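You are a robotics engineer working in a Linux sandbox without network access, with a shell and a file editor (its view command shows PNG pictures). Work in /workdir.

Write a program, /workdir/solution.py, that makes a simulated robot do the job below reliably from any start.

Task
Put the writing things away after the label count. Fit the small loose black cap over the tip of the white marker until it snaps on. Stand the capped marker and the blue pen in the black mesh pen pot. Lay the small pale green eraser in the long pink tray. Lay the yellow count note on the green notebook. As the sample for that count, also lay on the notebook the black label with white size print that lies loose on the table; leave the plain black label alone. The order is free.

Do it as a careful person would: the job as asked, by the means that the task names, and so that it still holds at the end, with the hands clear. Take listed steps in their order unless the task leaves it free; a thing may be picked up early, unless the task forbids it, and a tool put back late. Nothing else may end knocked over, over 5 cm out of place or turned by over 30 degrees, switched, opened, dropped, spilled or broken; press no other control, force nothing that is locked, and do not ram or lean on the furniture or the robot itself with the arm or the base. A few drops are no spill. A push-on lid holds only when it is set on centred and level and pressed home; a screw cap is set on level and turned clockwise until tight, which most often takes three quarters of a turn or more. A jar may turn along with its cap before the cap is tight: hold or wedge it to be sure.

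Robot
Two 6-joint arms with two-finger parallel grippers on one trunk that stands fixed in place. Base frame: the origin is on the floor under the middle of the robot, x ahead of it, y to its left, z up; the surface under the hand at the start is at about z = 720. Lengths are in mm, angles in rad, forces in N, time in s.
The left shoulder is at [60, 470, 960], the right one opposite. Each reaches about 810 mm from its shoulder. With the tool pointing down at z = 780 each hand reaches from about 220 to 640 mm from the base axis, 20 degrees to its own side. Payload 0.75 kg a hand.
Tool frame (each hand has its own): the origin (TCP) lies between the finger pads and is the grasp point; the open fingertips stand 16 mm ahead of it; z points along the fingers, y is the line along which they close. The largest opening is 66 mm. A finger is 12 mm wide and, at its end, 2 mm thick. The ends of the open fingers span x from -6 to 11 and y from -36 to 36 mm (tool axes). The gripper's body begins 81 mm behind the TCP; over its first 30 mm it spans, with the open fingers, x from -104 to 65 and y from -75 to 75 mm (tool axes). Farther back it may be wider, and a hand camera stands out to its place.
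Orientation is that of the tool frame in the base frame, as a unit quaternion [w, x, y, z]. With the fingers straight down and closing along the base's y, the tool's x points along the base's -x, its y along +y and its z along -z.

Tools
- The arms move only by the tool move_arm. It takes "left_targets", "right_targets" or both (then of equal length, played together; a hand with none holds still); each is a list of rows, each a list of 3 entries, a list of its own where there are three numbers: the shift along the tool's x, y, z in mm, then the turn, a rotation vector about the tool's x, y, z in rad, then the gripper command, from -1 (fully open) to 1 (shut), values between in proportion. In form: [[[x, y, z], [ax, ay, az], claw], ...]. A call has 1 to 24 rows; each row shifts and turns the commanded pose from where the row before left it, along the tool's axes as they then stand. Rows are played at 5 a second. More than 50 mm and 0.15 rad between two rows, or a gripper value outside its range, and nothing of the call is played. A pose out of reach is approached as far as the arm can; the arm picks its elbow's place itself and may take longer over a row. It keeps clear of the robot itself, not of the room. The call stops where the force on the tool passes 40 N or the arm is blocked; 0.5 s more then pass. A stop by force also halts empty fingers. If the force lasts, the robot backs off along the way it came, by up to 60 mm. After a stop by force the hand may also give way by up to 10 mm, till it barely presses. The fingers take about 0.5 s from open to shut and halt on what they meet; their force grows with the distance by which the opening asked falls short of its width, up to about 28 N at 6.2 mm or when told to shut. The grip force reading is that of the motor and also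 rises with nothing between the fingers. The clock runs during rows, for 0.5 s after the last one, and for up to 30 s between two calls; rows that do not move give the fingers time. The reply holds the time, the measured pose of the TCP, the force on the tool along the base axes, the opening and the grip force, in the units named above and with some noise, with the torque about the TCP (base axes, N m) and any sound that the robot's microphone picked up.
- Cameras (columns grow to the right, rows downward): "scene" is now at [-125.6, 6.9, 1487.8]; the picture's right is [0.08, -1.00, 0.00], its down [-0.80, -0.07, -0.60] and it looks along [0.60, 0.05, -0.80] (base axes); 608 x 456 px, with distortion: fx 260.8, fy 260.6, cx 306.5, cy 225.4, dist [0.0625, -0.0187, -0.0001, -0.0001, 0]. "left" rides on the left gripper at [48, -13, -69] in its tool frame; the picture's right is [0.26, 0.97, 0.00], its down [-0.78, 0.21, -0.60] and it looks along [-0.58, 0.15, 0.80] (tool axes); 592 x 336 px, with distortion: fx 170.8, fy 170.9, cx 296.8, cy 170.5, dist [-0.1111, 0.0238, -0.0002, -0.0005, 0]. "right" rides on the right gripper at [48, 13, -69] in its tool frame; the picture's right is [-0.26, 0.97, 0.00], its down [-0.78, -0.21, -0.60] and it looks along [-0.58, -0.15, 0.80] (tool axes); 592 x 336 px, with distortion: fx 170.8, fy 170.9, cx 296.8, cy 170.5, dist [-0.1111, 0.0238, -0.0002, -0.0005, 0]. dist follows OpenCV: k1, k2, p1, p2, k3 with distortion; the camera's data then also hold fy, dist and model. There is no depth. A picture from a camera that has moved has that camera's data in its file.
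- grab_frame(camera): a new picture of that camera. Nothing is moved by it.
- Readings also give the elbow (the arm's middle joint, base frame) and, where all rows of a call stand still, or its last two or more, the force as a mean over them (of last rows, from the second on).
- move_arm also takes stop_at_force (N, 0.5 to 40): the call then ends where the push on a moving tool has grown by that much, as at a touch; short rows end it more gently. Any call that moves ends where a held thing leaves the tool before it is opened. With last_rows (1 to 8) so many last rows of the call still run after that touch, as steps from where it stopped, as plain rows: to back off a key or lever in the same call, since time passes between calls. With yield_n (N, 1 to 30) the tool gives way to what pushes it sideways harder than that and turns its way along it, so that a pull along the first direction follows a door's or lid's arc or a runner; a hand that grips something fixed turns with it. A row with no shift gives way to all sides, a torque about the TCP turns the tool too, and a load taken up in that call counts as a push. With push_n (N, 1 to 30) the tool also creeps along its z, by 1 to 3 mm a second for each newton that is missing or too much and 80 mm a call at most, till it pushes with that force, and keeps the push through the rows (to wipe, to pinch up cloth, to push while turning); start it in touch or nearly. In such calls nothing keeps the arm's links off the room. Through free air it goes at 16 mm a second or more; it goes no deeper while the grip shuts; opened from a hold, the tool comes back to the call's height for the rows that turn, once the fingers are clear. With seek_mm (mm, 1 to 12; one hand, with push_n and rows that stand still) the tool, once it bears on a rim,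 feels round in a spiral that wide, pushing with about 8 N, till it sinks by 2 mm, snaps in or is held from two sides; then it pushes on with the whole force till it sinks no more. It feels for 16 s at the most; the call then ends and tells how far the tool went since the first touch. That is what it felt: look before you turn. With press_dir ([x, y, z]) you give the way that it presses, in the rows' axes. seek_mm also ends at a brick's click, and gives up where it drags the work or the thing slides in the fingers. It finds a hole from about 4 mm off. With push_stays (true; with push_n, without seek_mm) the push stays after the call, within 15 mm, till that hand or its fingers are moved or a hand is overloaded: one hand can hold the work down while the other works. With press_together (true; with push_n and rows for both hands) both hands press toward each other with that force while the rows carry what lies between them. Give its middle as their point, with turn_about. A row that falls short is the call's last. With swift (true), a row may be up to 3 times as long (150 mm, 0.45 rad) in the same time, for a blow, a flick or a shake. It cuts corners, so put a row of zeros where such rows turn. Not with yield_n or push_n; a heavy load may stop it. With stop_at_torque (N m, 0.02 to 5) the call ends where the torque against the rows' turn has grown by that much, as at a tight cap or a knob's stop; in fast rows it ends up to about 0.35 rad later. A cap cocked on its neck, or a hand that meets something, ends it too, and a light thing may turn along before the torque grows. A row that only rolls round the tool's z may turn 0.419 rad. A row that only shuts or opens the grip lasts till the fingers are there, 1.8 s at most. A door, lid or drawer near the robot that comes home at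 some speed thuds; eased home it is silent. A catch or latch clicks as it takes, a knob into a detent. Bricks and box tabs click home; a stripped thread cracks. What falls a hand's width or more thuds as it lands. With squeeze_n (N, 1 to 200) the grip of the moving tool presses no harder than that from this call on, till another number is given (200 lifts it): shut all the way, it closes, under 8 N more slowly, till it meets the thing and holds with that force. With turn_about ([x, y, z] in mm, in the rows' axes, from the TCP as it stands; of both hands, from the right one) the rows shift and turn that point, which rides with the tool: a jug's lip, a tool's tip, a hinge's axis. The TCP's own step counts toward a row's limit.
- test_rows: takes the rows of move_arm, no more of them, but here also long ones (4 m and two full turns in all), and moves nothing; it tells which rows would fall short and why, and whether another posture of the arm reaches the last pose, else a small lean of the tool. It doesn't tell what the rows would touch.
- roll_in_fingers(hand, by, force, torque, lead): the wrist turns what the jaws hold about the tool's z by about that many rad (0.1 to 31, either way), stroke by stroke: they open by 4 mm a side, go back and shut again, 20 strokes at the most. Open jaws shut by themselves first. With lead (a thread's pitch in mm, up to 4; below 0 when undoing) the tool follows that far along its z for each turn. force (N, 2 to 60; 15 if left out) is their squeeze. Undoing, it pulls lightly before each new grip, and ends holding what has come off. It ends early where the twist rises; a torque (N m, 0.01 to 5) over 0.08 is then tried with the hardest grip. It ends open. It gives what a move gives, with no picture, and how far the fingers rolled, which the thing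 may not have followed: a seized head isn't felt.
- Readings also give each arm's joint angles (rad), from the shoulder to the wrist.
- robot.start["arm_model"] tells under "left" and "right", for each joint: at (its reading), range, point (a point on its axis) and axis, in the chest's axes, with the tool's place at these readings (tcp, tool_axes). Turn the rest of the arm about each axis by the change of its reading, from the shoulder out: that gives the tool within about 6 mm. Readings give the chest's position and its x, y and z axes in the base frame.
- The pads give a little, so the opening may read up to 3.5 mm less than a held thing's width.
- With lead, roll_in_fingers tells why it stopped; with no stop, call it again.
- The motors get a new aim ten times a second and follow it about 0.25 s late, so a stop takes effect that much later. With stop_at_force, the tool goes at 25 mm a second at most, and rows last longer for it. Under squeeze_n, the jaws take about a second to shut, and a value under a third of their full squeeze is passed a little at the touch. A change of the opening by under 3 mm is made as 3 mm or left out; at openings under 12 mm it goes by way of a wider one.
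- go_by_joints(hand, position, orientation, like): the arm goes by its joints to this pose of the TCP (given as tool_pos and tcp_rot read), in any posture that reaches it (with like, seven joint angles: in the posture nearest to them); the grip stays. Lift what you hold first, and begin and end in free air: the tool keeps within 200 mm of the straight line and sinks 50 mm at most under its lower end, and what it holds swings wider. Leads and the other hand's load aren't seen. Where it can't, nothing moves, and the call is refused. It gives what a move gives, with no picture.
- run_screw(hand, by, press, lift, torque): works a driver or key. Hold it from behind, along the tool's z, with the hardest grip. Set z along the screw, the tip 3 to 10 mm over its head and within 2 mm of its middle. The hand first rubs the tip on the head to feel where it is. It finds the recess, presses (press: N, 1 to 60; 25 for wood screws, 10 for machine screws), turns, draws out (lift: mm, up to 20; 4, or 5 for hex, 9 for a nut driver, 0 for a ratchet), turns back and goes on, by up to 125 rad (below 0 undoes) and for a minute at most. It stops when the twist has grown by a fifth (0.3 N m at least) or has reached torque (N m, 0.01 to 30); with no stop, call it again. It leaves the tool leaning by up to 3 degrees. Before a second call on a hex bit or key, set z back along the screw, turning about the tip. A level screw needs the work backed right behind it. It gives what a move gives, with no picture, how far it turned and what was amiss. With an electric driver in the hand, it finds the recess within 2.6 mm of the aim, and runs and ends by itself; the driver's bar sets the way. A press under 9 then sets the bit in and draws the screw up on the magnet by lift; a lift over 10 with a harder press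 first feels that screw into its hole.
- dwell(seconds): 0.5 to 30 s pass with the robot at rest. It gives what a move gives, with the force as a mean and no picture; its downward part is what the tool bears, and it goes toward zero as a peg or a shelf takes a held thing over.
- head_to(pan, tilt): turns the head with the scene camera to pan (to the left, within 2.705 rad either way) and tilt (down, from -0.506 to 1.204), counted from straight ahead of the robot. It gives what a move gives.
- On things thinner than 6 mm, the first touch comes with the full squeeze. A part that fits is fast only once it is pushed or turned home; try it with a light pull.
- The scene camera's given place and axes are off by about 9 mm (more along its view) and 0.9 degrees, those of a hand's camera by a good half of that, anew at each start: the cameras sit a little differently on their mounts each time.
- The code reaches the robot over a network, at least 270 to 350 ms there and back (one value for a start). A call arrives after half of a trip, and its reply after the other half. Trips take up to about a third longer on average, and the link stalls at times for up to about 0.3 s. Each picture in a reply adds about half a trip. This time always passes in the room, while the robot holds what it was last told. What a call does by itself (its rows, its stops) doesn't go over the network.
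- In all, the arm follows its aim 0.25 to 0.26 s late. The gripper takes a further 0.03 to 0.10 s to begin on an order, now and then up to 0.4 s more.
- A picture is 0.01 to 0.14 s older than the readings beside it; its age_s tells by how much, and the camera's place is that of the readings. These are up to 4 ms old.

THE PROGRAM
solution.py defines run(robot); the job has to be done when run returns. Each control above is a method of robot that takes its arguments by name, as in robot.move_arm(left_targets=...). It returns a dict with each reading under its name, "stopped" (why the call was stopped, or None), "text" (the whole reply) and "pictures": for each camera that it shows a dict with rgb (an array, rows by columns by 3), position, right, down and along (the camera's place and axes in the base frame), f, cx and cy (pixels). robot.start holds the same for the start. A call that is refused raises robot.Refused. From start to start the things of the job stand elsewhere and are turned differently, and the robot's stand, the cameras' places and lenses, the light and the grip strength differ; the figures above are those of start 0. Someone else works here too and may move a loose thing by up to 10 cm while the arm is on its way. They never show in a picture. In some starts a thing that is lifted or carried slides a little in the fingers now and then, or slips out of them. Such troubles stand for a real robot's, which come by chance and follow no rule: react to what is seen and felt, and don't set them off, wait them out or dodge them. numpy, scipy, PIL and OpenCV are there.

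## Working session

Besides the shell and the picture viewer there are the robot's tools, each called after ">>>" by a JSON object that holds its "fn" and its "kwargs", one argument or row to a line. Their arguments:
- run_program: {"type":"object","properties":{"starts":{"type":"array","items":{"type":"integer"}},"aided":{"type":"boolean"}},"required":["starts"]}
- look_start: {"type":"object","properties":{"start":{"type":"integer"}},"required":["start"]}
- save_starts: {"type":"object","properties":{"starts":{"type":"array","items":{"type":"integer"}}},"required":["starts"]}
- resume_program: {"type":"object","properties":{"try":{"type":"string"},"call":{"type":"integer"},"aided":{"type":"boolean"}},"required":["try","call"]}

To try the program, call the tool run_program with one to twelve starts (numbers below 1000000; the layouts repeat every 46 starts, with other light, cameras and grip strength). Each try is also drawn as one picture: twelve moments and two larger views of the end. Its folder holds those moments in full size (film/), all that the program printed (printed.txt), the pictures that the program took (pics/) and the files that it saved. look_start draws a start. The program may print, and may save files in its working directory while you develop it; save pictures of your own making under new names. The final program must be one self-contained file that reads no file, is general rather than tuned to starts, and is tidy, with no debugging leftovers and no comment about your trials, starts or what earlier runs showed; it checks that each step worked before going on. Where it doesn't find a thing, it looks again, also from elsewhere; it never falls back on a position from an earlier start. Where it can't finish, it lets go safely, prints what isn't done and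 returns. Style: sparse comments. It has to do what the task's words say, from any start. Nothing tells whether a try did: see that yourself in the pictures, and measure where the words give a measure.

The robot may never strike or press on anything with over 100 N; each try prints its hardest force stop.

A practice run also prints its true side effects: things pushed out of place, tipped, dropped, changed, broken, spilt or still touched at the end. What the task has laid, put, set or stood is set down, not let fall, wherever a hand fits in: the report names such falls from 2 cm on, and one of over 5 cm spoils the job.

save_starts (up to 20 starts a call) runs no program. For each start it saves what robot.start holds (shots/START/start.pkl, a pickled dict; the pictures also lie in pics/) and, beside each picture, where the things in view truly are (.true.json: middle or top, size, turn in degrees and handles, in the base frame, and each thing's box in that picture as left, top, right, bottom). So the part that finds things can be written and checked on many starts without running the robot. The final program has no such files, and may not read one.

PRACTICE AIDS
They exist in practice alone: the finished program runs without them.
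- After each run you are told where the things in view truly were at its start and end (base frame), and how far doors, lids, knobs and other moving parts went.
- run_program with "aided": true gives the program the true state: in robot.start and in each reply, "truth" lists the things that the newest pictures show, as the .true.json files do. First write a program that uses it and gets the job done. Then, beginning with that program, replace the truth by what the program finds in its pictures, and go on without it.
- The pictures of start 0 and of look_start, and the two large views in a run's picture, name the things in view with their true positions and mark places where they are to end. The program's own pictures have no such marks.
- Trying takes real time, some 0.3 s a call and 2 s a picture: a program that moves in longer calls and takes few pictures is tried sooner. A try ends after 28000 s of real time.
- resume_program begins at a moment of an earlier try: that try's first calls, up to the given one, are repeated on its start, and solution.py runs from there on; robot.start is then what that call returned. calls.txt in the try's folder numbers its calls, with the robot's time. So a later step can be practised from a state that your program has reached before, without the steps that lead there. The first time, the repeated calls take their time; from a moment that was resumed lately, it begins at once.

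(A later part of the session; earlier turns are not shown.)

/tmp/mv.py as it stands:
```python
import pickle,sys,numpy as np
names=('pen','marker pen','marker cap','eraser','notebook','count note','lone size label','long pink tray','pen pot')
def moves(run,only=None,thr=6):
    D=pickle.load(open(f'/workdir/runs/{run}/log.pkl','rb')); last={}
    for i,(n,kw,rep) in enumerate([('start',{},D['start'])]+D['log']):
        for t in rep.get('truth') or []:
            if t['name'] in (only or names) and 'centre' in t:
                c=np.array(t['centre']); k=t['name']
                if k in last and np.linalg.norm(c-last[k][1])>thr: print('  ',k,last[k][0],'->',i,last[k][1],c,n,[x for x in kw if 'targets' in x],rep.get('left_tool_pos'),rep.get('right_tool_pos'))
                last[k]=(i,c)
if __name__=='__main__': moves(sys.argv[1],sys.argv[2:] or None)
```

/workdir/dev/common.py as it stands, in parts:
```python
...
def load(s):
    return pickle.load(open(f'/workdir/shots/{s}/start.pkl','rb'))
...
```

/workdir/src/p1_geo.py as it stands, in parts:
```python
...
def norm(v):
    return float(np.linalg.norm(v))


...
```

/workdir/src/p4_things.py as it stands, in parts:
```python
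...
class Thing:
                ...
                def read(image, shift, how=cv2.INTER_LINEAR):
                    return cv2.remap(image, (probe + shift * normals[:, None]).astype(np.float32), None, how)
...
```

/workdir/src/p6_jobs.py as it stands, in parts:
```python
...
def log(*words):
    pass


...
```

>>> {"fn": "run_program", "kwargs": {
  "starts": [53,57,54,62,58,67,75,59],
  "aided": true
}}

```text
start 53: the program ran to its end; ended at 1146 s after 503 calls; force stops 0; side effects: none; picture: runs/025_start53/film.png
truly, at the start (base frame, mm): marker pen middle [464.0, -51.0, 727.0], turned -90.0 degrees; pen pot top [395.0, -335.0, 724.0], turned 12.0 degrees; pen middle [398.0, -81.0, 725.0], turned 178.0 degrees; eraser middle [278.0, -220.0, 723.0], turned -113.0 degrees; pen tray top [525.0, -335.0, 724.0], turned -90.0 degrees; count note middle [500.0, -40.0, 720.0], its own corners [[471.0, -27.0, 721.0], [486.0, -68.0, 720.0], [529.0, -53.0, 721.0], [515.0, -12.0, 721.0]], 100% lying open; notebook middle [389.0, 266.0, 726.0], turned 53.0 degrees; lone size label middle [460.0, -150.0, 721.0], its own corners [[446.0, -148.0, 721.0], [451.0, -161.0, 721.0], [474.0, -152.0, 721.0], [469.0, -139.0, 721.0]], 100% lying open; pen pot middle [395.0, -335.0, 769.0], turned 12.0 degrees; marker cap middle [339.0, -180.0, 736.0], turned -90.0 degrees; long pink tray middle [525.0, -335.0, 725.0], turned -90.0 degrees; xxxl size label middle [592.0, 82.0, 728.0], its own corners [[598.0, 94.0, 730.0], [586.0, 93.0, 725.0], [585.0, 70.0, 726.0], [598.0, 70.0, 733.0]], 100% lying open; tape tag middle [583.0, -140.0, 721.0], turned -72.0 degrees; square number 8 tub middle [650.0, 106.0, 756.0], turned -90.0 degrees; filled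 mailing bag middle [620.0, -513.0, 765.0]; stray blank label middle [652.0, -108.0, 721.0], its own corners [[640.0, -115.0, 721.0], [652.0, -122.0, 721.0], [664.0, -100.0, 721.0], [651.0, -94.0, 721.0]], 100% lying open
truly, at the end (base frame, mm): marker pen middle [416.0, -334.0, 788.0], turned -29.0 degrees; pen middle [373.0, -344.0, 794.0], turned 35.0 degrees; eraser middle [524.0, -217.0, 727.0], turned -90.0 degrees; pen tray top [527.0, -334.0, 724.0], turned -90.0 degrees; count note middle [426.0, 219.0, 736.0], its own corners [[398.0, 233.0, 733.0], [412.0, 191.0, 733.0], [453.0, 205.0, 733.0], [439.0, 247.0, 733.0]], 100% lying open; notebook middle [389.0, 266.0, 726.0], turned 53.0 degrees; lone size label middle [393.0, 269.0, 734.0], its own corners [[380.0, 271.0, 734.0], [385.0, 258.0, 734.0], [407.0, 267.0, 734.0], [402.0, 280.0, 734.0]], 100% lying open; marker cap middle [417.0, -335.0, 845.0], turned 42.0 degrees; pen pot middle [396.0, -335.0, 769.0], turned 12.0 degrees; long pink tray middle [527.0, -334.0, 725.0], turned -90.0 degrees; filled mailing bag middle [620.0, -513.0, 765.0]
Everything is put away.

start 57: the program ran to its end; ended at 1199 s after 529 calls; force stops 0; side effects: none; picture: runs/025_start57/film.png
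truly, at the start (base frame, mm): marker pen middle [464.0, -51.0, 727.0], turned -90.0 degrees; pen pot top [289.0, -277.0, 724.0], turned 14.0 degrees; pen middle [368.0, -130.0, 725.0], turned -7.0 degrees; eraser middle [279.0, -431.0, 723.0], turned -145.0 degrees; pen tray top [526.0, -335.0, 724.0], turned -90.0 degrees; count note middle [500.0, -40.0, 720.0], its own corners [[471.0, -27.0, 721.0], [486.0, -68.0, 720.0], [529.0, -53.0, 721.0], [515.0, -12.0, 721.0]], 100% lying open; notebook middle [425.0, 212.0, 726.0], turned 10.0 degrees; lone size label middle [460.0, -150.0, 721.0], its own corners [[446.0, -148.0, 721.0], [451.0, -161.0, 721.0], [474.0, -152.0, 721.0], [469.0, -139.0, 721.0]], 100% lying open; pen pot middle [289.0, -277.0, 769.0], turned 14.0 degrees; long pink tray middle [526.0, -335.0, 725.0], turned -90.0 degrees; marker cap middle [339.0, -180.0, 736.0], turned -90.0 degrees; filled mailing bag middle [620.0, -513.0, 765.0]; xxxl size label middle [592.0, 82.0, 728.0], its own corners [[598.0, 94.0, 730.0], [586.0, 94.0, 725.0], [585.0, 70.0, 726.0], [598.0, 70.0, 733.0]], 100% lying open; xxxl size label middle [598.0, 74.0, 729.0], its own corners [[594.0, 87.0, 727.0], [607.0, 85.0, 731.0], [603.0, 61.0, 731.0], [590.0, 63.0, 728.0]], 100% lying open; xxxl size label middle [600.0, 114.0, 729.0], its own corners [[609.0, 124.0, 730.0], [595.0, 127.0, 729.0], [591.0, 103.0, 728.0], [604.0, 101.0, 730.0]], 100% lying open; xxxl size label middle [611.0, 107.0, 732.0], its own corners [[598.0, 105.0, 733.0], [607.0, 94.0, 734.0], [625.0, 110.0, 730.0], [615.0, 121.0, 731.0]], 100% lying open
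truly, at the end (base frame, mm): marker pen middle [276.0, -275.0, 785.0], turned -15.0 degrees; pen middle [296.0, -274.0, 782.0], turned -115.0 degrees; eraser middle [527.0, -272.0, 727.0], turned 90.0 degrees; pen tray top [526.0, -335.0, 724.0], turned -90.0 degrees; count note middle [441.0, 158.0, 734.0], its own corners [[412.0, 171.0, 735.0], [427.0, 129.0, 735.0], [470.0, 144.0, 733.0], [455.0, 186.0, 733.0]], 100% lying open; notebook middle [425.0, 212.0, 726.0], turned 10.0 degrees; lone size label middle [432.0, 214.0, 734.0], its own corners [[419.0, 216.0, 734.0], [424.0, 203.0, 734.0], [446.0, 212.0, 734.0], [441.0, 225.0, 734.0]], 100% lying open; marker cap middle [253.0, -275.0, 837.0], turned 110.0 degrees; pen pot middle [289.0, -277.0, 769.0], turned 14.0 degrees; long pink tray middle [526.0, -335.0, 725.0], turned -90.0 degrees; filled mailing bag middle [620.0, -513.0, 765.0]
eraser: the eraser wasn't found
Everything is put away.

start 54: the program ran to its end; ended at 1431 s after 597 calls; force stops 0; side effects: none; picture: runs/025_start54/film.png
truly, at the start (base frame, mm): marker pen middle [464.0, -51.0, 727.0], turned -90.0 degrees; pen pot top [391.0, -249.0, 724.0], turned -180.0 degrees; pen middle [320.0, -37.0, 725.0], turned 151.0 degrees; eraser middle [366.0, -365.0, 723.0], turned -156.0 degrees; pen tray top [517.0, -334.0, 724.0], turned 86.0 degrees; count note middle [500.0, -40.0, 720.0], its own corners [[471.0, -27.0, 721.0], [486.0, -68.0, 720.0], [529.0, -53.0, 721.0], [515.0, -12.0, 721.0]], 100% lying open; notebook middle [436.0, 301.0, 726.0], turned -83.0 degrees; lone size label middle [460.0, -150.0, 721.0], its own corners [[446.0, -148.0, 721.0], [451.0, -161.0, 721.0], [474.0, -152.0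, 721.0], [469.0, -139.0, 721.0]], 100% lying open; pen pot middle [391.0, -249.0, 769.0], turned -180.0 degrees; marker cap middle [339.0, -180.0, 736.0], turned -90.0 degrees; xxxl size label middle [592.0, 82.0, 728.0], its own corners [[598.0, 94.0, 730.0], [586.0, 94.0, 725.0], [585.0, 70.0, 726.0], [598.0, 70.0, 733.0]], 100% lying open; long pink tray middle [517.0, -334.0, 725.0], turned 86.0 degrees; xxxl size label middle [600.0, 114.0, 729.0], its own corners [[609.0, 124.0, 730.0], [595.0, 127.0, 729.0], [591.0, 103.0, 728.0], [604.0, 101.0, 730.0]], 100% lying open; xxxl size label middle [598.0, 74.0, 729.0], its own corners [[594.0, 87.0, 727.0], [607.0, 85.0, 731.0], [603.0, 61.0, 731.0], [590.0, 63.0, 728.0]], 100% lying open; xxxl size label middle [605.0, 136.0, 730.0], its own corners [[609.0, 122.0, 731.0], [618.0, 132.0, 733.0], [602.0, 149.0, 728.0], [592.0, 139.0, 728.0]], 100% lying open; xxxl size label middle [611.0, 107.0, 732.0], its own corners [[598.0, 105.0, 733.0], [607.0, 94.0, 734.0], [625.0, 110.0, 730.0], [615.0, 121.0, 731.0]], 100% lying open
truly, at the end (base frame, mm): marker pen middle [414.0, -250.0, 788.0], turned 168.0 degrees; pen pot top [391.0, -249.0, 724.0], turned -180.0 degrees; pen middle [370.0, -263.0, 793.0], turned 49.0 degrees; pen tray top [518.0, -332.0, 724.0], turned 87.0 degrees; count note middle [397.0, 217.0, 733.0], its own corners [[368.0, 230.0, 734.0], [384.0, 189.0, 735.0], [427.0, 205.0, 733.0], [411.0, 246.0, 733.0]], 100% lying open; notebook middle [392.0, 226.0, 726.0], turned -80.0 degrees; lone size label middle [338.0, 195.0, 734.0], its own corners [[324.0, 197.0, 734.0], [330.0, 184.0, 734.0], [352.0, 193.0, 734.0], [347.0, 206.0, 734.0]], 100% lying open; marker cap middle [425.0, -252.0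, 844.0], turned -93.0 degrees; pen pot middle [391.0, -249.0, 769.0], turned -180.0 degrees; long pink tray middle [518.0, -332.0, 725.0], turned 87.0 degrees; count slip middle [450.0, -700.0, 720.0], its own corners [[439.0, -692.0, 721.0], [444.0, -713.0, 721.0], [461.0, -708.0, 721.0], [456.0, -687.0, 721.0]], 100% lying open; filled mailing bag middle [620.0, -513.0, 765.0]
eraser: the right hand can't reach
label: there is no way to slide the label
pen: the left arm stopped: stopped in row 24 (left hand): the held thing left the tool; the commanded pose is now the measured one
Everything is put away.

start 62: the program ran to its end; ended at 1188 s after 511 calls; force stops 0; side effects: none; picture: runs/025_start62/film.png
truly, at the start (base frame, mm): marker pen middle [414.0, -51.0, 727.0], turned -90.0 degrees; pen pot top [382.0, -324.0, 724.0], turned -95.0 degrees; pen middle [247.0, -59.0, 725.0], turned 179.0 degrees; eraser middle [349.0, -405.0, 723.0], turned 104.0 degrees; pen tray top [475.0, -335.0, 724.0], turned -90.0 degrees; count note middle [450.0, -40.0, 720.0], its own corners [[421.0, -27.0, 721.0], [436.0, -68.0, 720.0], [479.0, -53.0, 721.0], [465.0, -12.0, 721.0]], 100% lying open; notebook middle [353.0, 130.0, 726.0], turned -13.0 degrees; lone size label middle [410.0, -150.0, 721.0], its own corners [[396.0, -148.0, 721.0], [401.0, -161.0, 721.0], [424.0, -152.0, 721.0], [419.0, -139.0, 721.0]], 100% lying open; pen pot middle [382.0, -324.0, 769.0], turned -95.0 degrees; xxxl size label middle [542.0, 82.0, 728.0], its own corners [[548.0, 94.0, 730.0], [536.0, 93.0, 725.0], [535.0, 70.0, 726.0], [548.0, 70.0, 733.0]], 100% lying open; xxxl size label middle [548.0, 74.0, 729.0], its own corners [[544.0, 87.0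, 727.0], [557.0, 85.0, 731.0], [553.0, 61.0, 731.0], [540.0, 63.0, 728.0]], 100% lying open; long pink tray middle [475.0, -335.0, 725.0], turned -90.0 degrees; xxxl size label middle [550.0, 114.0, 729.0], its own corners [[559.0, 124.0, 730.0], [545.0, 127.0, 729.0], [541.0, 103.0, 728.0], [554.0, 101.0, 730.0]], 100% lying open; xxxl size label middle [561.0, 107.0, 732.0], its own corners [[548.0, 105.0, 733.0], [557.0, 94.0, 734.0], [575.0, 110.0, 730.0], [565.0, 121.0, 731.0]], 100% lying open; xxxl size label middle [569.0, 57.0, 730.0], its own corners [[580.0, 66.0, 730.0], [582.0, 53.0, 730.0], [559.0, 48.0, 729.0], [556.0, 62.0, 731.0]], 100% lying open; xxxl size label middle [566.0, 94.0, 729.0], its own corners [[574.0, 83.0, 728.0], [580.0, 95.0, 728.0], [559.0, 105.0, 730.0], [553.0, 93.0, 731.0]], 100% lying open
truly, at the end (base frame, mm): marker pen middle [384.0, -301.0, 788.0], turned 73.0 degrees; pen pot top [382.0, -324.0, 724.0], turned -95.0 degrees; pen middle [388.0, -326.0, 782.0], turned -166.0 degrees; eraser middle [478.0, -252.0, 727.0], turned -91.0 degrees; pen tray top [475.0, -335.0, 724.0], turned -90.0 degrees; count note middle [357.0, 130.0, 735.0], its own corners [[328.0, 142.0, 733.0], [345.0, 102.0, 733.0], [386.0, 118.0, 733.0], [370.0, 159.0, 733.0]], 100% lying open; notebook middle [353.0, 130.0, 726.0], turned -13.0 degrees; lone size label middle [303.0, 81.0, 734.0], its own corners [[299.0, 94.0, 734.0], [290.0, 84.0, 734.0], [307.0, 67.0, 734.0], [317.0, 77.0, 734.0]], 100% lying open; marker cap middle [385.0, -288.0, 844.0], turned 151.0 degrees; pen pot middle [382.0, -324.0, 769.0], turned -95.0 degrees; long pink tray middle [475.0, -335.0, 725.0], turned -90.0 degrees; count slip middle [400.0, -700.0,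 720.0], its own corners [[388.0, -692.0, 721.0], [394.0, -713.0, 721.0], [411.0, -709.0, 721.0], [406.0, -687.0, 721.0]], 100% lying open; filled mailing bag middle [570.0, -513.0, 765.0]
label: there is no way to slide the label
Everything is put away.

start 58: the program ran to its end; ended at 1033 s after 466 calls; force stops 0; side effects: none; picture: runs/025_start58/film.png
truly, at the start (base frame, mm): marker pen middle [414.0, -1.0, 727.0], turned -90.0 degrees; pen pot top [378.0, -244.0, 724.0], turned 84.0 degrees; pen middle [233.0, 65.0, 725.0], turned -154.0 degrees; eraser middle [358.0, -163.0, 723.0], turned 76.0 degrees; pen tray top [475.0, -285.0, 724.0], turned -90.0 degrees; count note middle [450.0, 10.0, 720.0], its own corners [[421.0, 23.0, 721.0], [436.0, -18.0, 720.0], [479.0, -3.0, 721.0], [465.0, 38.0, 721.0]], 100% lying open; notebook middle [317.0, 298.0, 726.0], turned 156.0 degrees; lone size label middle [410.0, -100.0, 721.0], its own corners [[396.0, -98.0, 721.0], [401.0, -111.0, 721.0], [424.0, -102.0, 721.0], [419.0, -89.0, 721.0]], 100% lying open; pen pot middle [378.0, -244.0, 769.0], turned 84.0 degrees; marker cap middle [289.0, -130.0, 736.0], turned -90.0 degrees; long pink tray middle [475.0, -285.0, 725.0], turned -90.0 degrees; xxxl size label middle [542.0, 132.0, 728.0], its own corners [[548.0, 144.0, 730.0], [536.0, 143.0, 725.0], [535.0, 120.0, 726.0], [548.0, 120.0, 733.0]], 100% lying open; tape tag middle [533.0, -90.0, 721.0], turned -72.0 degrees; xxxl size label middle [555.0, 186.0, 730.0], its own corners [[559.0, 172.0, 731.0], [568.0, 182.0, 733.0], [552.0, 199.0, 728.0], [542.0, 189.0, 728.0]], 100% lying open; square number 8 tub middle [600.0, 156.0, 756.0], turned -90.0 degrees; xxxl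 size label middle [605.0, 146.0, 730.0], its own corners [[597.0, 135.0, 729.0], [592.0, 148.0, 728.0], [614.0, 157.0, 731.0], [619.0, 144.0, 733.0]], 100% lying open
truly, at the end (base frame, mm): marker pen middle [402.0, -248.0, 789.0], turned 107.0 degrees; pen pot top [378.0, -244.0, 724.0], turned 84.0 degrees; pen middle [354.0, -240.0, 793.0], turned -15.0 degrees; count note middle [302.0, 240.0, 733.0], its own corners [[274.0, 254.0, 734.0], [287.0, 212.0, 733.0], [331.0, 226.0, 733.0], [318.0, 268.0, 733.0]], 100% lying open; notebook middle [317.0, 298.0, 726.0], turned 156.0 degrees; lone size label middle [316.0, 300.0, 734.0], its own corners [[302.0, 302.0, 734.0], [308.0, 289.0, 734.0], [330.0, 298.0, 734.0], [325.0, 311.0, 734.0]], 100% lying open; marker cap middle [410.0, -250.0, 845.0], turned -131.0 degrees; pen pot middle [378.0, -244.0, 769.0], turned 84.0 degrees; count slip middle [400.0, -650.0, 720.0], its own corners [[388.0, -642.0, 721.0], [394.0, -663.0, 721.0], [411.0, -659.0, 721.0], [406.0, -637.0, 721.0]], 100% lying open; long pink tray middle [475.0, -285.0, 725.0], turned -90.0 degrees; filled mailing bag middle [570.0, -463.0, 765.0]
Everything is put away.

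start 67: the program ran to its end; ended at 1454 s after 616 calls; force stops 0; side effects: none; picture: runs/025_start67/film.png
truly, at the start (base frame, mm): marker pen middle [464.0, -51.0, 727.0], turned -90.0 degrees; pen pot top [415.0, -271.0, 724.0], turned 71.0 degrees; pen middle [307.0, -52.0, 725.0], turned 157.0 degrees; eraser middle [374.0, -360.0, 723.0], turned -81.0 degrees; pen tray top [526.0, -335.0, 724.0], turned -90.0 degrees; count note middle [500.0, -40.0, 720.0], its own corners [[471.0, -27.0, 721.0], [486.0, -68.0, 720.0], [529.0, -53.0, 721.0], [515.0, -12.0, 721.0]], 100% lying open; notebook middle [358.0, 293.0, 726.0], turned -44.0 degrees; lone size label middle [460.0, -150.0, 721.0], its own corners [[446.0, -148.0, 721.0], [451.0, -161.0, 721.0], [474.0, -152.0, 721.0], [469.0, -139.0, 721.0]], 100% lying open; pen pot middle [415.0, -271.0, 769.0], turned 71.0 degrees; marker cap middle [339.0, -180.0, 736.0], turned -90.0 degrees; long pink tray middle [526.0, -335.0, 725.0], turned -90.0 degrees; tape tag middle [583.0, -140.0, 721.0], turned -72.0 degrees; filled mailing bag middle [620.0, -513.0, 765.0]; number 7 tub middle [728.0, -184.0, 742.0], turned -101.0 degrees; xxxl size label middle [592.0, 82.0, 728.0], its own corners [[598.0, 94.0, 730.0], [586.0, 94.0, 725.0], [585.0, 70.0, 726.0], [598.0, 70.0, 733.0]], 100% lying open; sack of cloth offcuts middle [721.0, -474.0, 770.0], turned -90.0 degrees
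truly, at the end (base frame, mm): marker pen middle [439.0, -274.0, 789.0], turned -105.0 degrees; pen pot top [415.0, -271.0, 724.0], turned 71.0 degrees; pen middle [394.0, -284.0, 794.0], turned 32.0 degrees; count note middle [369.0, 287.0, 734.0], its own corners [[341.0, 300.0, 734.0], [354.0, 258.0, 734.0], [398.0, 273.0, 734.0], [384.0, 315.0, 733.0]], 100% lying open; notebook middle [358.0, 293.0, 726.0], turned -44.0 degrees; lone size label middle [378.0, 358.0, 735.0], its own corners [[387.0, 368.0, 736.0], [391.0, 355.0, 735.0], [369.0, 348.0, 737.0], [366.0, 361.0, 737.0]], 100% lying open; marker cap middle [448.0, -273.0, 844.0], turned 174.0 degrees; pen pot middle [415.0, -271.0, 769.0], turned 71.0 degrees; long pink tray middle [526.0, -335.0, 725.0], turned -90.0 degrees; filled mailing bag middle [620.0, -513.0, 765.0]
label: there is no way to slide the label
label: the label isn't seen where it was put
eraser: no room or reach for the right hand
Everything is put away.

start 75: the program ran to its end; ended at 1025 s after 442 calls; force stops 0; side effects: none; picture: runs/025_start75/film.png
truly, at the start (base frame, mm): marker pen middle [414.0, 49.0, 727.0], turned -90.0 degrees; pen pot top [370.0, -126.0, 724.0], turned -47.0 degrees; pen middle [238.0, 44.0, 725.0], turned -171.0 degrees; eraser middle [304.0, -329.0, 723.0], turned 65.0 degrees; pen tray top [472.0, -199.0, 724.0], turned 89.0 degrees; count note middle [450.0, 60.0, 720.0], its own corners [[421.0, 73.0, 721.0], [436.0, 32.0, 720.0], [479.0, 47.0, 721.0], [465.0, 88.0, 721.0]], 100% lying open; notebook middle [340.0, 293.0, 726.0], turned -4.0 degrees; lone size label middle [410.0, -50.0, 721.0], its own corners [[396.0, -48.0, 721.0], [401.0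, -61.0, 721.0], [424.0, -52.0, 721.0], [419.0, -39.0, 721.0]], 100% lying open; pen pot middle [370.0, -126.0, 769.0], turned -47.0 degrees; long pink tray middle [472.0, -199.0, 725.0], turned 89.0 degrees; marker cap middle [289.0, -80.0, 736.0], turned -90.0 degrees; xxxl size label middle [542.0, 182.0, 728.0], its own corners [[548.0, 194.0, 730.0], [536.0, 193.0, 725.0], [535.0, 170.0, 726.0], [548.0, 170.0, 733.0]], 100% lying open; xxxl size label middle [548.0, 174.0, 729.0], its own corners [[544.0, 187.0, 727.0], [557.0, 185.0, 731.0], [553.0, 161.0, 731.0], [540.0, 163.0, 728.0]], 100% lying open; xxxl size label middle [556.0, 165.0, 727.0], its own corners [[565.0, 175.0, 728.0], [552.0, 178.0, 726.0], [547.0, 155.0, 726.0], [560.0, 152.0, 727.0]], 100% lying open; xxxl size label middle [569.0, 157.0, 730.0], its own corners [[580.0, 166.0, 730.0], [582.0, 153.0, 730.0], [559.0, 148.0, 729.0], [556.0, 162.0, 731.0]], 100% lying open; xxxl size label middle [550.0, 214.0, 729.0], its own corners [[559.0, 224.0, 730.0], [545.0, 227.0, 729.0], [541.0, 203.0, 728.0], [554.0, 201.0, 730.0]], 100% lying open
truly, at the end (base frame, mm): marker pen middle [393.0, -126.0, 788.0], turned 15.0 degrees; pen pot top [370.0, -126.0, 724.0], turned -46.0 degrees; pen middle [345.0, -133.0, 794.0], turned 25.0 degrees; eraser middle [475.0, -198.0, 727.0], turned -92.0 degrees; pen tray top [472.0, -199.0, 724.0], turned 89.0 degrees; count note middle [338.0, 234.0, 734.0], its own corners [[309.0, 247.0, 735.0], [325.0, 206.0, 735.0], [368.0, 222.0, 733.0], [352.0, 263.0, 733.0]], 100% lying open; notebook middle [340.0, 293.0, 726.0], turned -4.0 degrees; lone size label middle [343.0, 295.0, 734.0], its own corners [[329.0, 298.0, 734.0], [334.0, 285.0, 734.0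], [356.0, 293.0, 734.0], [352.0, 306.0, 734.0]], 100% lying open; count slip middle [400.0, -600.0, 720.0], its own corners [[388.0, -592.0, 721.0], [394.0, -613.0, 721.0], [411.0, -609.0, 721.0], [406.0, -587.0, 721.0]], 100% lying open; filled mailing bag middle [570.0, -413.0, 765.0]; marker cap middle [403.0, -126.0, 844.0], turned -73.0 degrees; pen pot middle [370.0, -126.0, 769.0], turned -46.0 degrees; long pink tray middle [472.0, -199.0, 725.0], turned 89.0 degrees
Everything is put away.

start 59: the program ran to its end; ended at 1072 s after 479 calls; force stops 0; side effects: none; picture: runs/025_start59/film.png
truly, at the start (base frame, mm): marker pen middle [464.0, -51.0, 727.0], turned -90.0 degrees; pen pot top [330.0, -298.0, 724.0], turned -144.0 degrees; pen middle [300.0, -142.0, 725.0], turned -7.0 degrees; eraser middle [280.0, -443.0, 723.0], turned -68.0 degrees; pen tray top [526.0, -335.0, 724.0], turned -90.0 degrees; count note middle [500.0, -40.0, 720.0], its own corners [[471.0, -27.0, 721.0], [486.0, -68.0, 720.0], [529.0, -53.0, 721.0], [515.0, -12.0, 721.0]], 100% lying open; notebook middle [329.0, 233.0, 726.0], turned -30.0 degrees; lone size label middle [460.0, -150.0, 721.0], its own corners [[446.0, -148.0, 721.0], [451.0, -161.0, 721.0], [474.0, -152.0, 721.0], [469.0, -139.0, 721.0]], 100% lying open; pen pot middle [330.0, -298.0, 769.0], turned -144.0 degrees; marker cap middle [339.0, -180.0, 736.0], turned -90.0 degrees; long pink tray middle [526.0, -335.0, 725.0], turned -90.0 degrees; xxxl size label middle [592.0, 82.0, 728.0], its own corners [[598.0, 94.0, 730.0], [586.0, 94.0, 725.0], [585.0, 70.0, 726.0], [598.0, 70.0, 733.0]], 100% lying open; xxxl size label middle [598.0, 74.0, 729.0], its own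 corners [[594.0, 87.0, 727.0], [607.0, 85.0, 731.0], [603.0, 61.0, 731.0], [590.0, 63.0, 728.0]], 100% lying open; xxxl size label middle [600.0, 114.0, 729.0], its own corners [[609.0, 124.0, 730.0], [595.0, 127.0, 729.0], [591.0, 103.0, 728.0], [604.0, 101.0, 730.0]], 100% lying open; xxxl size label middle [597.0, 143.0, 727.0], its own corners [[603.0, 156.0, 725.0], [589.0, 154.0, 725.0], [592.0, 130.0, 727.0], [606.0, 132.0, 728.0]], 100% lying open; xxxl size label middle [611.0, 107.0, 732.0], its own corners [[598.0, 105.0, 733.0], [607.0, 94.0, 734.0], [625.0, 110.0, 730.0], [615.0, 121.0, 731.0]], 100% lying open
truly, at the end (base frame, mm): marker pen middle [355.0, -295.0, 789.0], turned -75.0 degrees; pen pot top [330.0, -298.0, 724.0], turned -144.0 degrees; pen middle [336.0, -300.0, 782.0], turned 147.0 degrees; pen tray top [526.0, -335.0, 724.0], turned -90.0 degrees; count note middle [315.0, 168.0, 734.0], its own corners [[284.0, 177.0, 733.0], [304.0, 138.0, 733.0], [345.0, 159.0, 733.0], [325.0, 198.0, 733.0]], 100% lying open; notebook middle [329.0, 233.0, 726.0], turned -30.0 degrees; lone size label middle [336.0, 234.0, 734.0], its own corners [[322.0, 236.0, 734.0], [327.0, 223.0, 734.0], [350.0, 232.0, 734.0], [345.0, 245.0, 734.0]], 100% lying open; marker cap middle [364.0, -293.0, 845.0], turned 41.0 degrees; pen pot middle [330.0, -298.0, 769.0], turned -144.0 degrees; long pink tray middle [526.0, -335.0, 725.0], turned -90.0 degrees; filled mailing bag middle [620.0, -513.0, 765.0]
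Everything is put away.
```

```bash
cd /workdir; cat > dev/last.py <<'E'
import pickle,sys,numpy as np
np.set_printoptions(precision=0,suppress=True)
for run in sys.argv[1:]:
    D=pickle.load(open(f'{run}/log.pkl','rb')); T={}
    for n,kw,rep in D['log']:
        for t in rep.get('truth') or []:
            if 'centre' in t: T[t['name']]=t
    tr=T['long pink tray']; a=np.radians(tr['yaw']); e=np.array(T['eraser']['centre'])-tr['centre']
    print(run,'eraser in tray frame',np.array([e[0]*np.cos(a)+e[1]*np.sin(a),-e[0]*np.sin(a)+e[1]*np.cos(a),e[2]]),'tilts',[T[k].get('tilt') for k in('eraser','pen','marker pen','pen pot')],'tops',T['count note']['top_z'],T['lone size label']['top_z'],'cap-marker',np.linalg.norm(np.array(T['marker cap']['centre'])-T['marker pen']['centre']).round(1))
E
python3 dev/last.py runs/025_*; echo; grep -n -A32 "job label" runs/025_start67/dbg.txt | tail -50 | cut -c1-190
```

```text
runs/025_start53 eraser in tray frame [-117.   -3.    2.] tilts [0, 87, 0, 0] tops 741.0 734.0 cap-marker 57.0
runs/025_start54 eraser in tray frame [160.   2.   2.] tilts [0, 76, 12, 0] tops 735.0 734.0 cap-marker 57.1
runs/025_start57 eraser in tray frame [-63.   1.   2.] tilts [0, 74, 25, 0] tops 735.0 734.0 cap-marker 56.9
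runs/025_start58 eraser in tray frame [-78.   0.   2.] tilts [0, 76, 10, 0] tops 734.0 734.0 cap-marker 56.6
runs/025_start59 eraser in tray frame [1. 1. 2.] tilts [0, 71, 8, 0] tops 734.0 734.0 cap-marker 56.8
runs/025_start62 eraser in tray frame [-83.   3.   2.] tilts [0, 72, 12, 0] tops 739.0 734.0 cap-marker 57.5
runs/025_start67 eraser in tray frame [-103.    0.    2.] tilts [0, 96, 9, 0] tops 734.0 737.0 cap-marker 55.7
runs/025_start75 eraser in tray frame [ 1. -3.  2.] tilts [0, 92, 12, 0] tops 735.0 734.0 cap-marker 56.9

190-[455|0] pick left label
191-[460|0]  refind 0.14 label [297.1 -15.  720.3] yaw 22 up 0 m 0.85 true [296.0, -18.0, 721.0]
192-[467|1086]  lowered left p [297.1 -15.6 720.9] lean 1 w 32.8 g 0.1 F [-3.1  9.1  4.7] miss [ 0.  -0.6 -1.1]
193-[470|1091]  roll -0.07 [ 0.9  0.8 -4.2]
194-[475|0]  share 0.8886563
195-[475|0] picked left p [298.6 -15.9 769.4] lean 0 w 24.5 g 0.1 F [  4.1 -10.1  -8.1]
196-[475|0] set_down left label
197-[477|0]  holding left True 24.5
198-[477|0]  refind 3.65 notebook [356.5 296.9 726.5] yaw 136 up 0 m 0.70 true [358.0, 293.0, 726.0]
199-[483|1115] set left p [306.8 263.9 791.9] lean 1 w 33.5 g 0.1 F [  4.7  -3.5 -11. ]
200-[483|1115] confirm label
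201-[484|0]  !! confirm Trouble the label isn't seen where it was put
202-[484|0] recover
203-[486|1119] take_stock
204-[520|1204]    notebook [358.7 293.4 726.5] yaw 136 up 0 m 0.88 true [358.0, 293.0, 726.0] 
205-[520|1204]    tray [ 526.5 -331.8  725.5] yaw 90 up 0 m 0.62 true [526.0, -335.0, 725.0] 
206-[520|1204]    pot [ 415.4 -264.9  769. ] yaw 0 up 90 m 0.55 true [415.0, -271.0, 769.0] 
207-[520|1204]    pen [ 392.3 -281.3  793.6] yaw -162 up 79 m 0.66 true [394.0, -284.0, 794.0] DONE
208-[520|1204]    note [367.6 289.8 733.3] yaw 20 up 0 m 0.97 true [369.0, 287.0, 734.0] DONE
209-[520|1204]    capped marker [ 438.1 -270.5  787.8] yaw 126 up 82 m 0.96 true [439.0, -274.0, 789.0] DONE
210-[520|1204]    label [376.6  80.4 720.3] yaw 17 up 0 m 0.86 true [376.0, 77.0, 722.0] 
211-[520|1204]    eraser [401.8 312.6 736.5] yaw 137 up 0 m 0.69 true [526.0, -232.0, 727.0] 
212-[520|1204] job eraser
213-[520|1204] pick right eraser
214-[520|1204]  !! pick Blocked no room or reach for the right hand
215-[520|1204] pick left eraser
--
231:[555|1301] job label
232-[555|1301] pick left label
233-[558|0]  refind 0.39 label [377.2  80.7 720.3] yaw 17 up 0 m 0.80 true [376.0, 77.0, 722.0]
234-[564|1328]  lowered left p [377.9  80.  721.3] lean 0 w 33.5 g 0.1 F [-3.1  2.3  3.2] miss [ 0.7 -0.8 -0.7]
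235-[565|1330]  roll -0.01 [-0.7  1.3 -3.8]
236-[570|0]  share 0.73183906
237-[570|0] picked left p [376.8  77.6 769.7] lean 0 w 23.4 g 0.1 F [ 5.9 -6.8 -7.4]
238-[570|0] set_down left label
239-[572|0]  holding left True 23.4
240-[572|0]  refind 0.94 notebook [358.9 294.2 726.5] yaw 137 up 0 m 0.80 true [358.0, 293.0, 726.0]
241-[579|1353] set left p [376.5 360.7 794.1] lean 1 w 33.5 g 0.1 F [ -0.4   1.  -11.2]
242-[579|1353] confirm label
243-[580|0] confirmed label [377.3 361.7 733.3] yaw 18 up 0 m 0.75 true [378.0, 358.0, 735.0]
244-[580|0] take_stock
245-[614|1439]    notebook [358.5 293.9 726.5] yaw 137 up 0 m 0.79 true [358.0, 293.0, 726.0] 
246-[614|1439]    tray [ 526.8 -329.5  725.5] yaw 90 up 0 m 0.61 true [526.0, -335.0, 725.0] 
247-[614|1439]    pot [ 416.1 -265.9  769. ] yaw 0 up 90 m 0.61 true [415.0, -271.0, 769.0] 
248-[614|1439]    pen [ 392.3 -281.7  793.6] yaw -163 up 79 m 0.66 true [394.0, -284.0, 794.0] DONE
249-[614|1439]    note [367.8 289.8 733.3] yaw 19 up 0 m 0.97 true [369.0, 287.0, 734.0] DONE
250-[614|1439]    eraser [ 526.6 -225.8  727.5] yaw 97 up 0 m 0.69 true [526.0, -232.0, 727.0] DONE
251-[614|1439]    label [378.2 362.5 733.3] yaw 15 up 0 m 0.72 true [378.0, 358.0, 735.0] DONE
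252-[614|1439]    capped marker [ 438.1 -270.8  788.3] yaw 53 up 86 m 0.94 true [439.0, -274.0, 789.0] DONE
253-[614|1439] recover
```

```bash
cd /workdir; grep -v "^\[[0-9|]*\]    [a-z]" runs/025_start54/dbg.txt | sed -n '1,20p' | cut -c1-190; echo ...; grep -n -B14 -A30 "STOP left stopped in row 24" runs/025_start54/dbg.txt | cut -c1-200; python3 /tmp/mv.py 025_start54 pen notebook | cut -c1-170 | head -20
```

```text
[38|84] calib [   0.8 2869. ]
[38|84] take_stock
[38|84] job eraser
[38|84] pick right eraser
[41|0]  refind 2.7 eraser [ 363.5 -363.   723.5] yaw 23 up 0 m 0.76 true [366.0, -365.0, 723.0]
[41|0]  !! pick Trouble the right hand can't reach
[41|0] recover
[43|122] take_stock
[78|210] job eraser
[78|210] pick right eraser
[80|0]  refind 2.59 eraser [ 365.5 -361.7  723.5] yaw 21 up 0 m 0.71 true [366.0, -365.0, 723.0]
[84|232]  lowered right p [ 366.6 -360.7  722.9] lean 10 w 31.9 g 0.1 F [-6.2 -2.2  3.8] miss [-0.   0.6  0.3]
[87|237]  holding right True 7.7
[87|237] picked right p [ 367.5 -360.5  753.1] lean 10 w 7.7 g 32.8 F [  8.5   3.9 -10.9]
[87|237] set_down right eraser
[89|0]  holding right True 7.7
[89|0]  refind 3.75 tray [ 514.4 -328.5  725.5] yaw 86 up 0 m 0.92 true [517.0, -334.0, 725.0]
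[96|254] set right p [ 523.8 -166.6  784.2] lean 10 w 18.7 g 0.1 F [ 4.2  2.8 -8.3]
[96|254] confirm eraser
[97|0] confirmed eraser [ 523.1 -167.3  727.5] yaw 85 up 0 m 0.71 true [524.0, -172.0, 727.0]
...
128-[313|750]    pot [ 388.3 -246.8  769. ] yaw 0 up 90 m 0.64 true [391.0, -249.0, 769.0] 
129-[313|750]    pen [318.1 -36.8 724.8] yaw -29 up 0 m 0.91 true [320.0, -37.0, 725.0] 
130-[313|750]    note [498.6 -38.7 720.3] yaw 19 up 0 m 0.97 true [500.0, -40.0, 721.0] 
131-[313|750]    label [292.9 -89.9 720.3] yaw 21 up 0 m 0.93 true [294.0, -92.0, 721.0] 
132-[313|750]    eraser [ 521.3 -170.6  727.5] yaw 78 up 0 m 0.73 true [524.0, -172.0, 727.0] DONE
133-[313|750]    capped marker [ 407.6 -248.1  783.8] yaw 99 up 68 m 0.93 true [414.0, -250.0, 788.0] DONE
134-[313|750] job pen
135-[313|750] pick left pen
136-[316|0]  refind 1.02 pen [318.9 -37.  724.8] yaw -29 up 0 m 0.81 true [320.0, -37.0, 725.0]
137-[320|775]  lowered left p [342.3 -50.3 722.9] lean 10 w 25.9 g 0.0 F [-8.9 15.2  3.9] miss [ 0.6 -0.4  0.3]
138-[324|782]  holding left True 10.8
139-[324|782] picked left p [341.6 -50.3 752.6] lean 10 w 10.8 g 33.2 F [ 11.9 -24.1  -8.2]
140-[324|782] hand_over
141-[324|782]  meet
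142:[325|788]   STOP left stopped in row 24 (left hand): the held thing left the tool; the commanded pose is now the measured one
143-[325|788]   !! meet Trouble the left arm stopped: stopped in row 24 (left hand): the held thing left the tool; the commanded pose is now the measured one
144-[325|788]  withdraw
145-[327|792]  !! hand_over Trouble the left arm stopped: stopped in row 24 (left hand): the held thing left the tool; the commanded pose is now the measured one
146-[327|792] recover
147-[328|793]  holding left False 0.0
148-[329|795] take_stock
149-[366|886]    notebook [435.4 301.  726.5] yaw 97 up 0 m 0.80 true [436.0, 301.0, 726.0] 
150-[366|886]    tray [ 515.1 -332.2  725.5] yaw 86 up 0 m 0.68 true [518.0, -332.0, 725.0] 
151-[366|886]    pot [ 388.5 -247.2  769. ] yaw 0 up 90 m 0.69 true [391.0, -249.0, 769.0] 
152-[366|886]    note [498.9 -38.8 720.3] yaw 19 up 0 m 0.98 true [500.0, -40.0, 721.0] 
153-[366|886]    label [293.4 -89.5 720.3] yaw 21 up 0 m 0.80 true [294.0, -92.0, 721.0] 
154-[366|886]    eraser [ 523.  -170.4  727.5] yaw 97 up 0 m 0.75 true [524.0, -172.0, 727.0] DONE
155-[366|886]    capped marker [ 409.2 -251.9  788. ] yaw -0 up 83 m 0.95 true [414.0, -250.0, 788.0] DONE
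156-[366|886]    pen [303.7 -40.1 724.8] yaw 84 up 0 m 0.82 true [305.0, -42.0, 726.0] 
157-[366|886] job pen
158-[366|886] pick left pen
159-[369|0]  refind 0.65 pen [304.2 -39.7 724.8] yaw 84 up 0 m 0.81 true [305.0, -42.0, 726.0]
160-[372|910]  lowered left p [306.3 -14.3 722. ] lean 1 w 25.9 g 0.0 F [-7.8 19.1  5.5] miss [-0.4  0.6  0.3]
161-[376|917]  holding left True 8.6
162-[376|917] picked left p [306.9 -18.9 754.7] lean 1 w 8.6 g 32.9 F [ 10.1 -22.5  -8.6]
163-[376|917] hand_over
164-[376|917]  meet
165-[379|0]   sight left 0.78 in hand [-24.7   0.1  -1.3] [1.0, -0.004, -0.029] pen [413.1  61.2 843.8] yaw -90 up 56 m 0.00 true [415.0, 62.0, 845.0]
166-[384|0]  sight left 0.68 in hand [-24.7  -0.1  -2.1] [1.0, 0.003, 0.004] pen [413.4  63.  845.6] yaw -91 up 54 m 0.00 true [416.0, 63.0, 846.0]
167-[387|0]  sight left 0.68 in hand [-24.7  -0.1  -2.1] [1.0, 0.004, 0.007] pen [413.5  63.2 846. ] yaw -91 up 54 m 0.00 true [416.0, 63.0, 847.0]
168-[393|950]  holding right True 11.5
169-[393|950]  holding left True 8.6
170-[393|950]  withdraw
171-[397|0] sight right 0.72 in hand [ 0.8 -0.1 47.4] [0.003, -0.011, -1.0] pen [412.4  61.4 848.4] yaw -89 up 55 m 0.00 true [415.0, 62.0, 846.0]
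172-[398|960] set_down right pen
   pen 322 -> 323 [319. -37. 726.] [319. -39. 733.] move_arm ['left_targets'] [336.5, -49.9, 747.5] [244.1, -479.0, 982.7]
   pen 323 -> 324 [319. -39. 733.] [318. -38. 755.] move_arm ['left_targets'] [335.7, -49.5, 769.7] [244.1, -479.0, 982.7]
   pen 324 -> 325 [318. -38. 755.] [305. -42. 726.] move_arm ['left_targets'] [312.9, -8.6, 788.8] [244.0, -479.0, 982.8]
   pen 375 -> 376 [303. -43. 733.] [304. -46. 759.] move_arm ['left_targets'] [306.2, -25.8, 772.7] [241.5, -478.2, 981.6]
   pen 376 -> 377 [304. -46. 759.] [376.  20. 822.] move_arm ['left_targets'] [362.6, 22.0, 843.0] [241.4, -478.2, 981.7]
   pen 377 -> 378 [376.  20. 822.] [416.  62. 845.] move_arm ['left_targets'] [414.7, 60.2, 869.7] [241.4, -478.2, 981.7]
   pen 398 -> 399 [415.  62. 845.] [ 367. -250.  940.] move_arm ['right_targets'] [240.1, 468.0, 977.4] [365.2, -242.6, 1006.4]
   pen 400 -> 401 [ 367. -250.  940.] [ 372. -251.  900.] move_arm ['right_targets'] [239.8, 468.0, 977.2] [367.1, -243.1, 966.2]
   pen 401 -> 402 [ 372. -251.  900.] [ 372. -251.  805.] move_arm ['right_targets'] [239.6, 467.8, 977.0] [365.7, -242.1, 871.4]
   pen 405 -> 406 [ 369. -251.  801.] [ 370. -251.  794.] move_arm ['right_targets'] [239.2, 467.9, 976.9] [363.4, -243.0, 861.1]
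   pen 406 -> 407 [ 370. -251.  794.] [ 370. -263.  793.] move_arm ['right_targets'] [238.7, 468.2, 976.8] [362.2, -242.5, 859.5]
   notebook 475 -> 476 [436. 301. 726.] [392. 226. 726.] move_arm ['left_targets'] [438.9, 293.0, 790.6] [242.5, -479.0, 980.4]
```

```bash
cd /workdir; sed -n 215,230p runs/025_start67/dbg.txt | cut -c1-190; cat > /tmp/pen.py <<'E'
import pickle,sys,re,numpy as np
np.set_printoptions(precision=0,suppress=True)
for s in sys.argv[1:]:
    run=f'runs/025_start{s}'; D=pickle.load(open(f'{run}/log.pkl','rb'))['log']; txt=open(f'{run}/dbg.txt').read()
    for kind,name in(('capped marker','marker pen'),('pen','pen')):
        k=int(re.findall(r'\[(\d+)\|\d+\] confirm '+kind,txt)[-1]); out=[]
        for i in range(k-8,k+1):
            n,kw,rep=D[i]; T={t['name']:t for t in rep.get('truth') or [] if 'centre' in t}
            if name in T and 'pen pot' in T: out.append(f"{np.array(T[name]['centre'])-T['pen pot']['centre']+[0,0,49]}w{rep.get('right_grip_width',0):.0f}")
        print(s,kind[:3],*out)
E
python3 /tmp/pen.py 53 57 59 62 58 75 | tr -s ' ' | sed 's/\.//g'
```

```text
[520|1204] pick left eraser
[520|1204]  !! pick Blocked no room or reach for the left hand
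[520|1204] pick right eraser
[520|1204]  !! pick Blocked no room or reach for the right hand
[520|1204] pick right eraser
[520|1204]  !! pick Blocked no room or reach for the right hand
[520|1204] recover
[522|1220] take_stock
[555|1301]    notebook [358.  294.2 726.5] yaw 137 up 0 m 0.90 true [358.0, 293.0, 726.0] 
[555|1301]    tray [ 533.1 -331.5  725.5] yaw 93 up 0 m 0.61 true [526.0, -335.0, 725.0] 
[555|1301]    pot [ 415.8 -265.2  769. ] yaw 0 up 90 m 0.60 true [415.0, -271.0, 769.0] 
[555|1301]    label [376.9  80.5 720.3] yaw 17 up 0 m 0.88 true [376.0, 77.0, 722.0] 
[555|1301]    eraser [ 527.  -228.   727.5] yaw 98 up 0 m 0.70 true [526.0, -232.0, 727.0] DONE
[555|1301]    pen [ 392.7 -280.5  793.1] yaw -143 up 77 m 0.71 true [394.0, -284.0, 794.0] DONE
[555|1301]    note [368.1 290.1 733.3] yaw 19 up 0 m 0.96 true [369.0, 287.0, 734.0] DONE
[555|1301]    capped marker [ 441.2 -270.6  786.9] yaw 99 up 77 m 0.91 true [439.0, -274.0, 789.0] DONE
53 cap [19 -2 77]w12 [19 -2 77]w0 [20 -3 74]w12 [24 0 73]w12 [26 1 69]w12 [20 1 68]w24 [20 1 68]w24 [20 1 68]w24 [20 1 68]w0
53 pen [-20 1 181]w9 [-21 -1 89]w9 [-21 -1 88]w0 [-19 0 85]w9 [-17 1 75]w9 [-23 -9 74]w20 [-23 -9 74]w20 [-23 -9 74]w20 [-23 -9 74]w0
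57 cap [ 25 0 168]w12 [26 0 73]w12 [25 0 72]w0 [22 0 71]w12 [24 3 68]w12 [-13 2 65]w24 [-13 2 65]w24 [-13 2 65]w24 [-13 2 65]w0
57 pen [ 4 -24 190]w9 [ 7 -22 96]w9 [ 7 -22 96]w0 [ 3 -24 93]w9 [ 3 -23 85]w9 [ 7 3 62]w20 [ 7 3 62]w20 [ 7 3 62]w20 [ 7 3 62]w0
59 cap [ 21 -2 174]w13 [ 23 -2 171]w13 [24 -1 79]w13 [24 -1 79]w0 [25 -1 69]w13 [25 0 69]w24 [25 0 69]w24 [25 0 69]w24 [25 0 69]w0
59 pen [-18 -1 230]w0 [-22 4 185]w9 [-22 1 91]w9 [-22 1 91]w0 [-21 2 81]w9 [-24 -3 74]w21 [ 6 -2 62]w21 [ 6 -2 62]w21 [ 6 -2 62]w0
62 cap [ 1 22 176]w13 [ 1 25 82]w13 [ 0 24 82]w0 [ 0 20 79]w13 [ 1 20 71]w13 [ 2 23 68]w23 [ 2 23 68]w23 [ 2 23 68]w23 [ 2 23 68]w0
62 pen [ -8 -22 173]w9 [ -6 -23 79]w9 [ -6 -23 79]w0 [ -7 -23 78]w9 [ -5 -21 74]w9 [ -3 -24 73]w20 [ 7 -2 62]w20 [ 6 -2 62]w20 [ 6 -2 62]w0
58 cap [22 3 73]w12 [22 3 73]w0 [22 -1 72]w12 [22 -1 68]w12 [24 0 69]w23 [24 -1 69]w23 [24 -4 69]w23 [24 -4 69]w23 [24 -4 69]w0
58 pen [-22 0 177]w11 [-21 2 83]w11 [-21 2 83]w0 [-23 -1 82]w11 [-22 1 74]w11 [-24 4 73]w23 [-24 4 73]w23 [-24 4 73]w23 [-24 4 73]w0
75 cap [ 20 -2 213]w0 [ 18 0 172]w13 [19 0 77]w13 [18 0 76]w0 [18 1 69]w13 [23 0 68]w24 [23 0 68]w24 [23 0 68]w24 [23 0 68]w0
75 pen [-18 0 86]w10 [-18 0 86]w0 [-22 -2 84]w10 [-23 -2 84]w10 [-21 0 76]w10 [-25 -7 74]w22 [-25 -7 74]w22 [-25 -7 74]w22 [-25 -7 74]w0
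```

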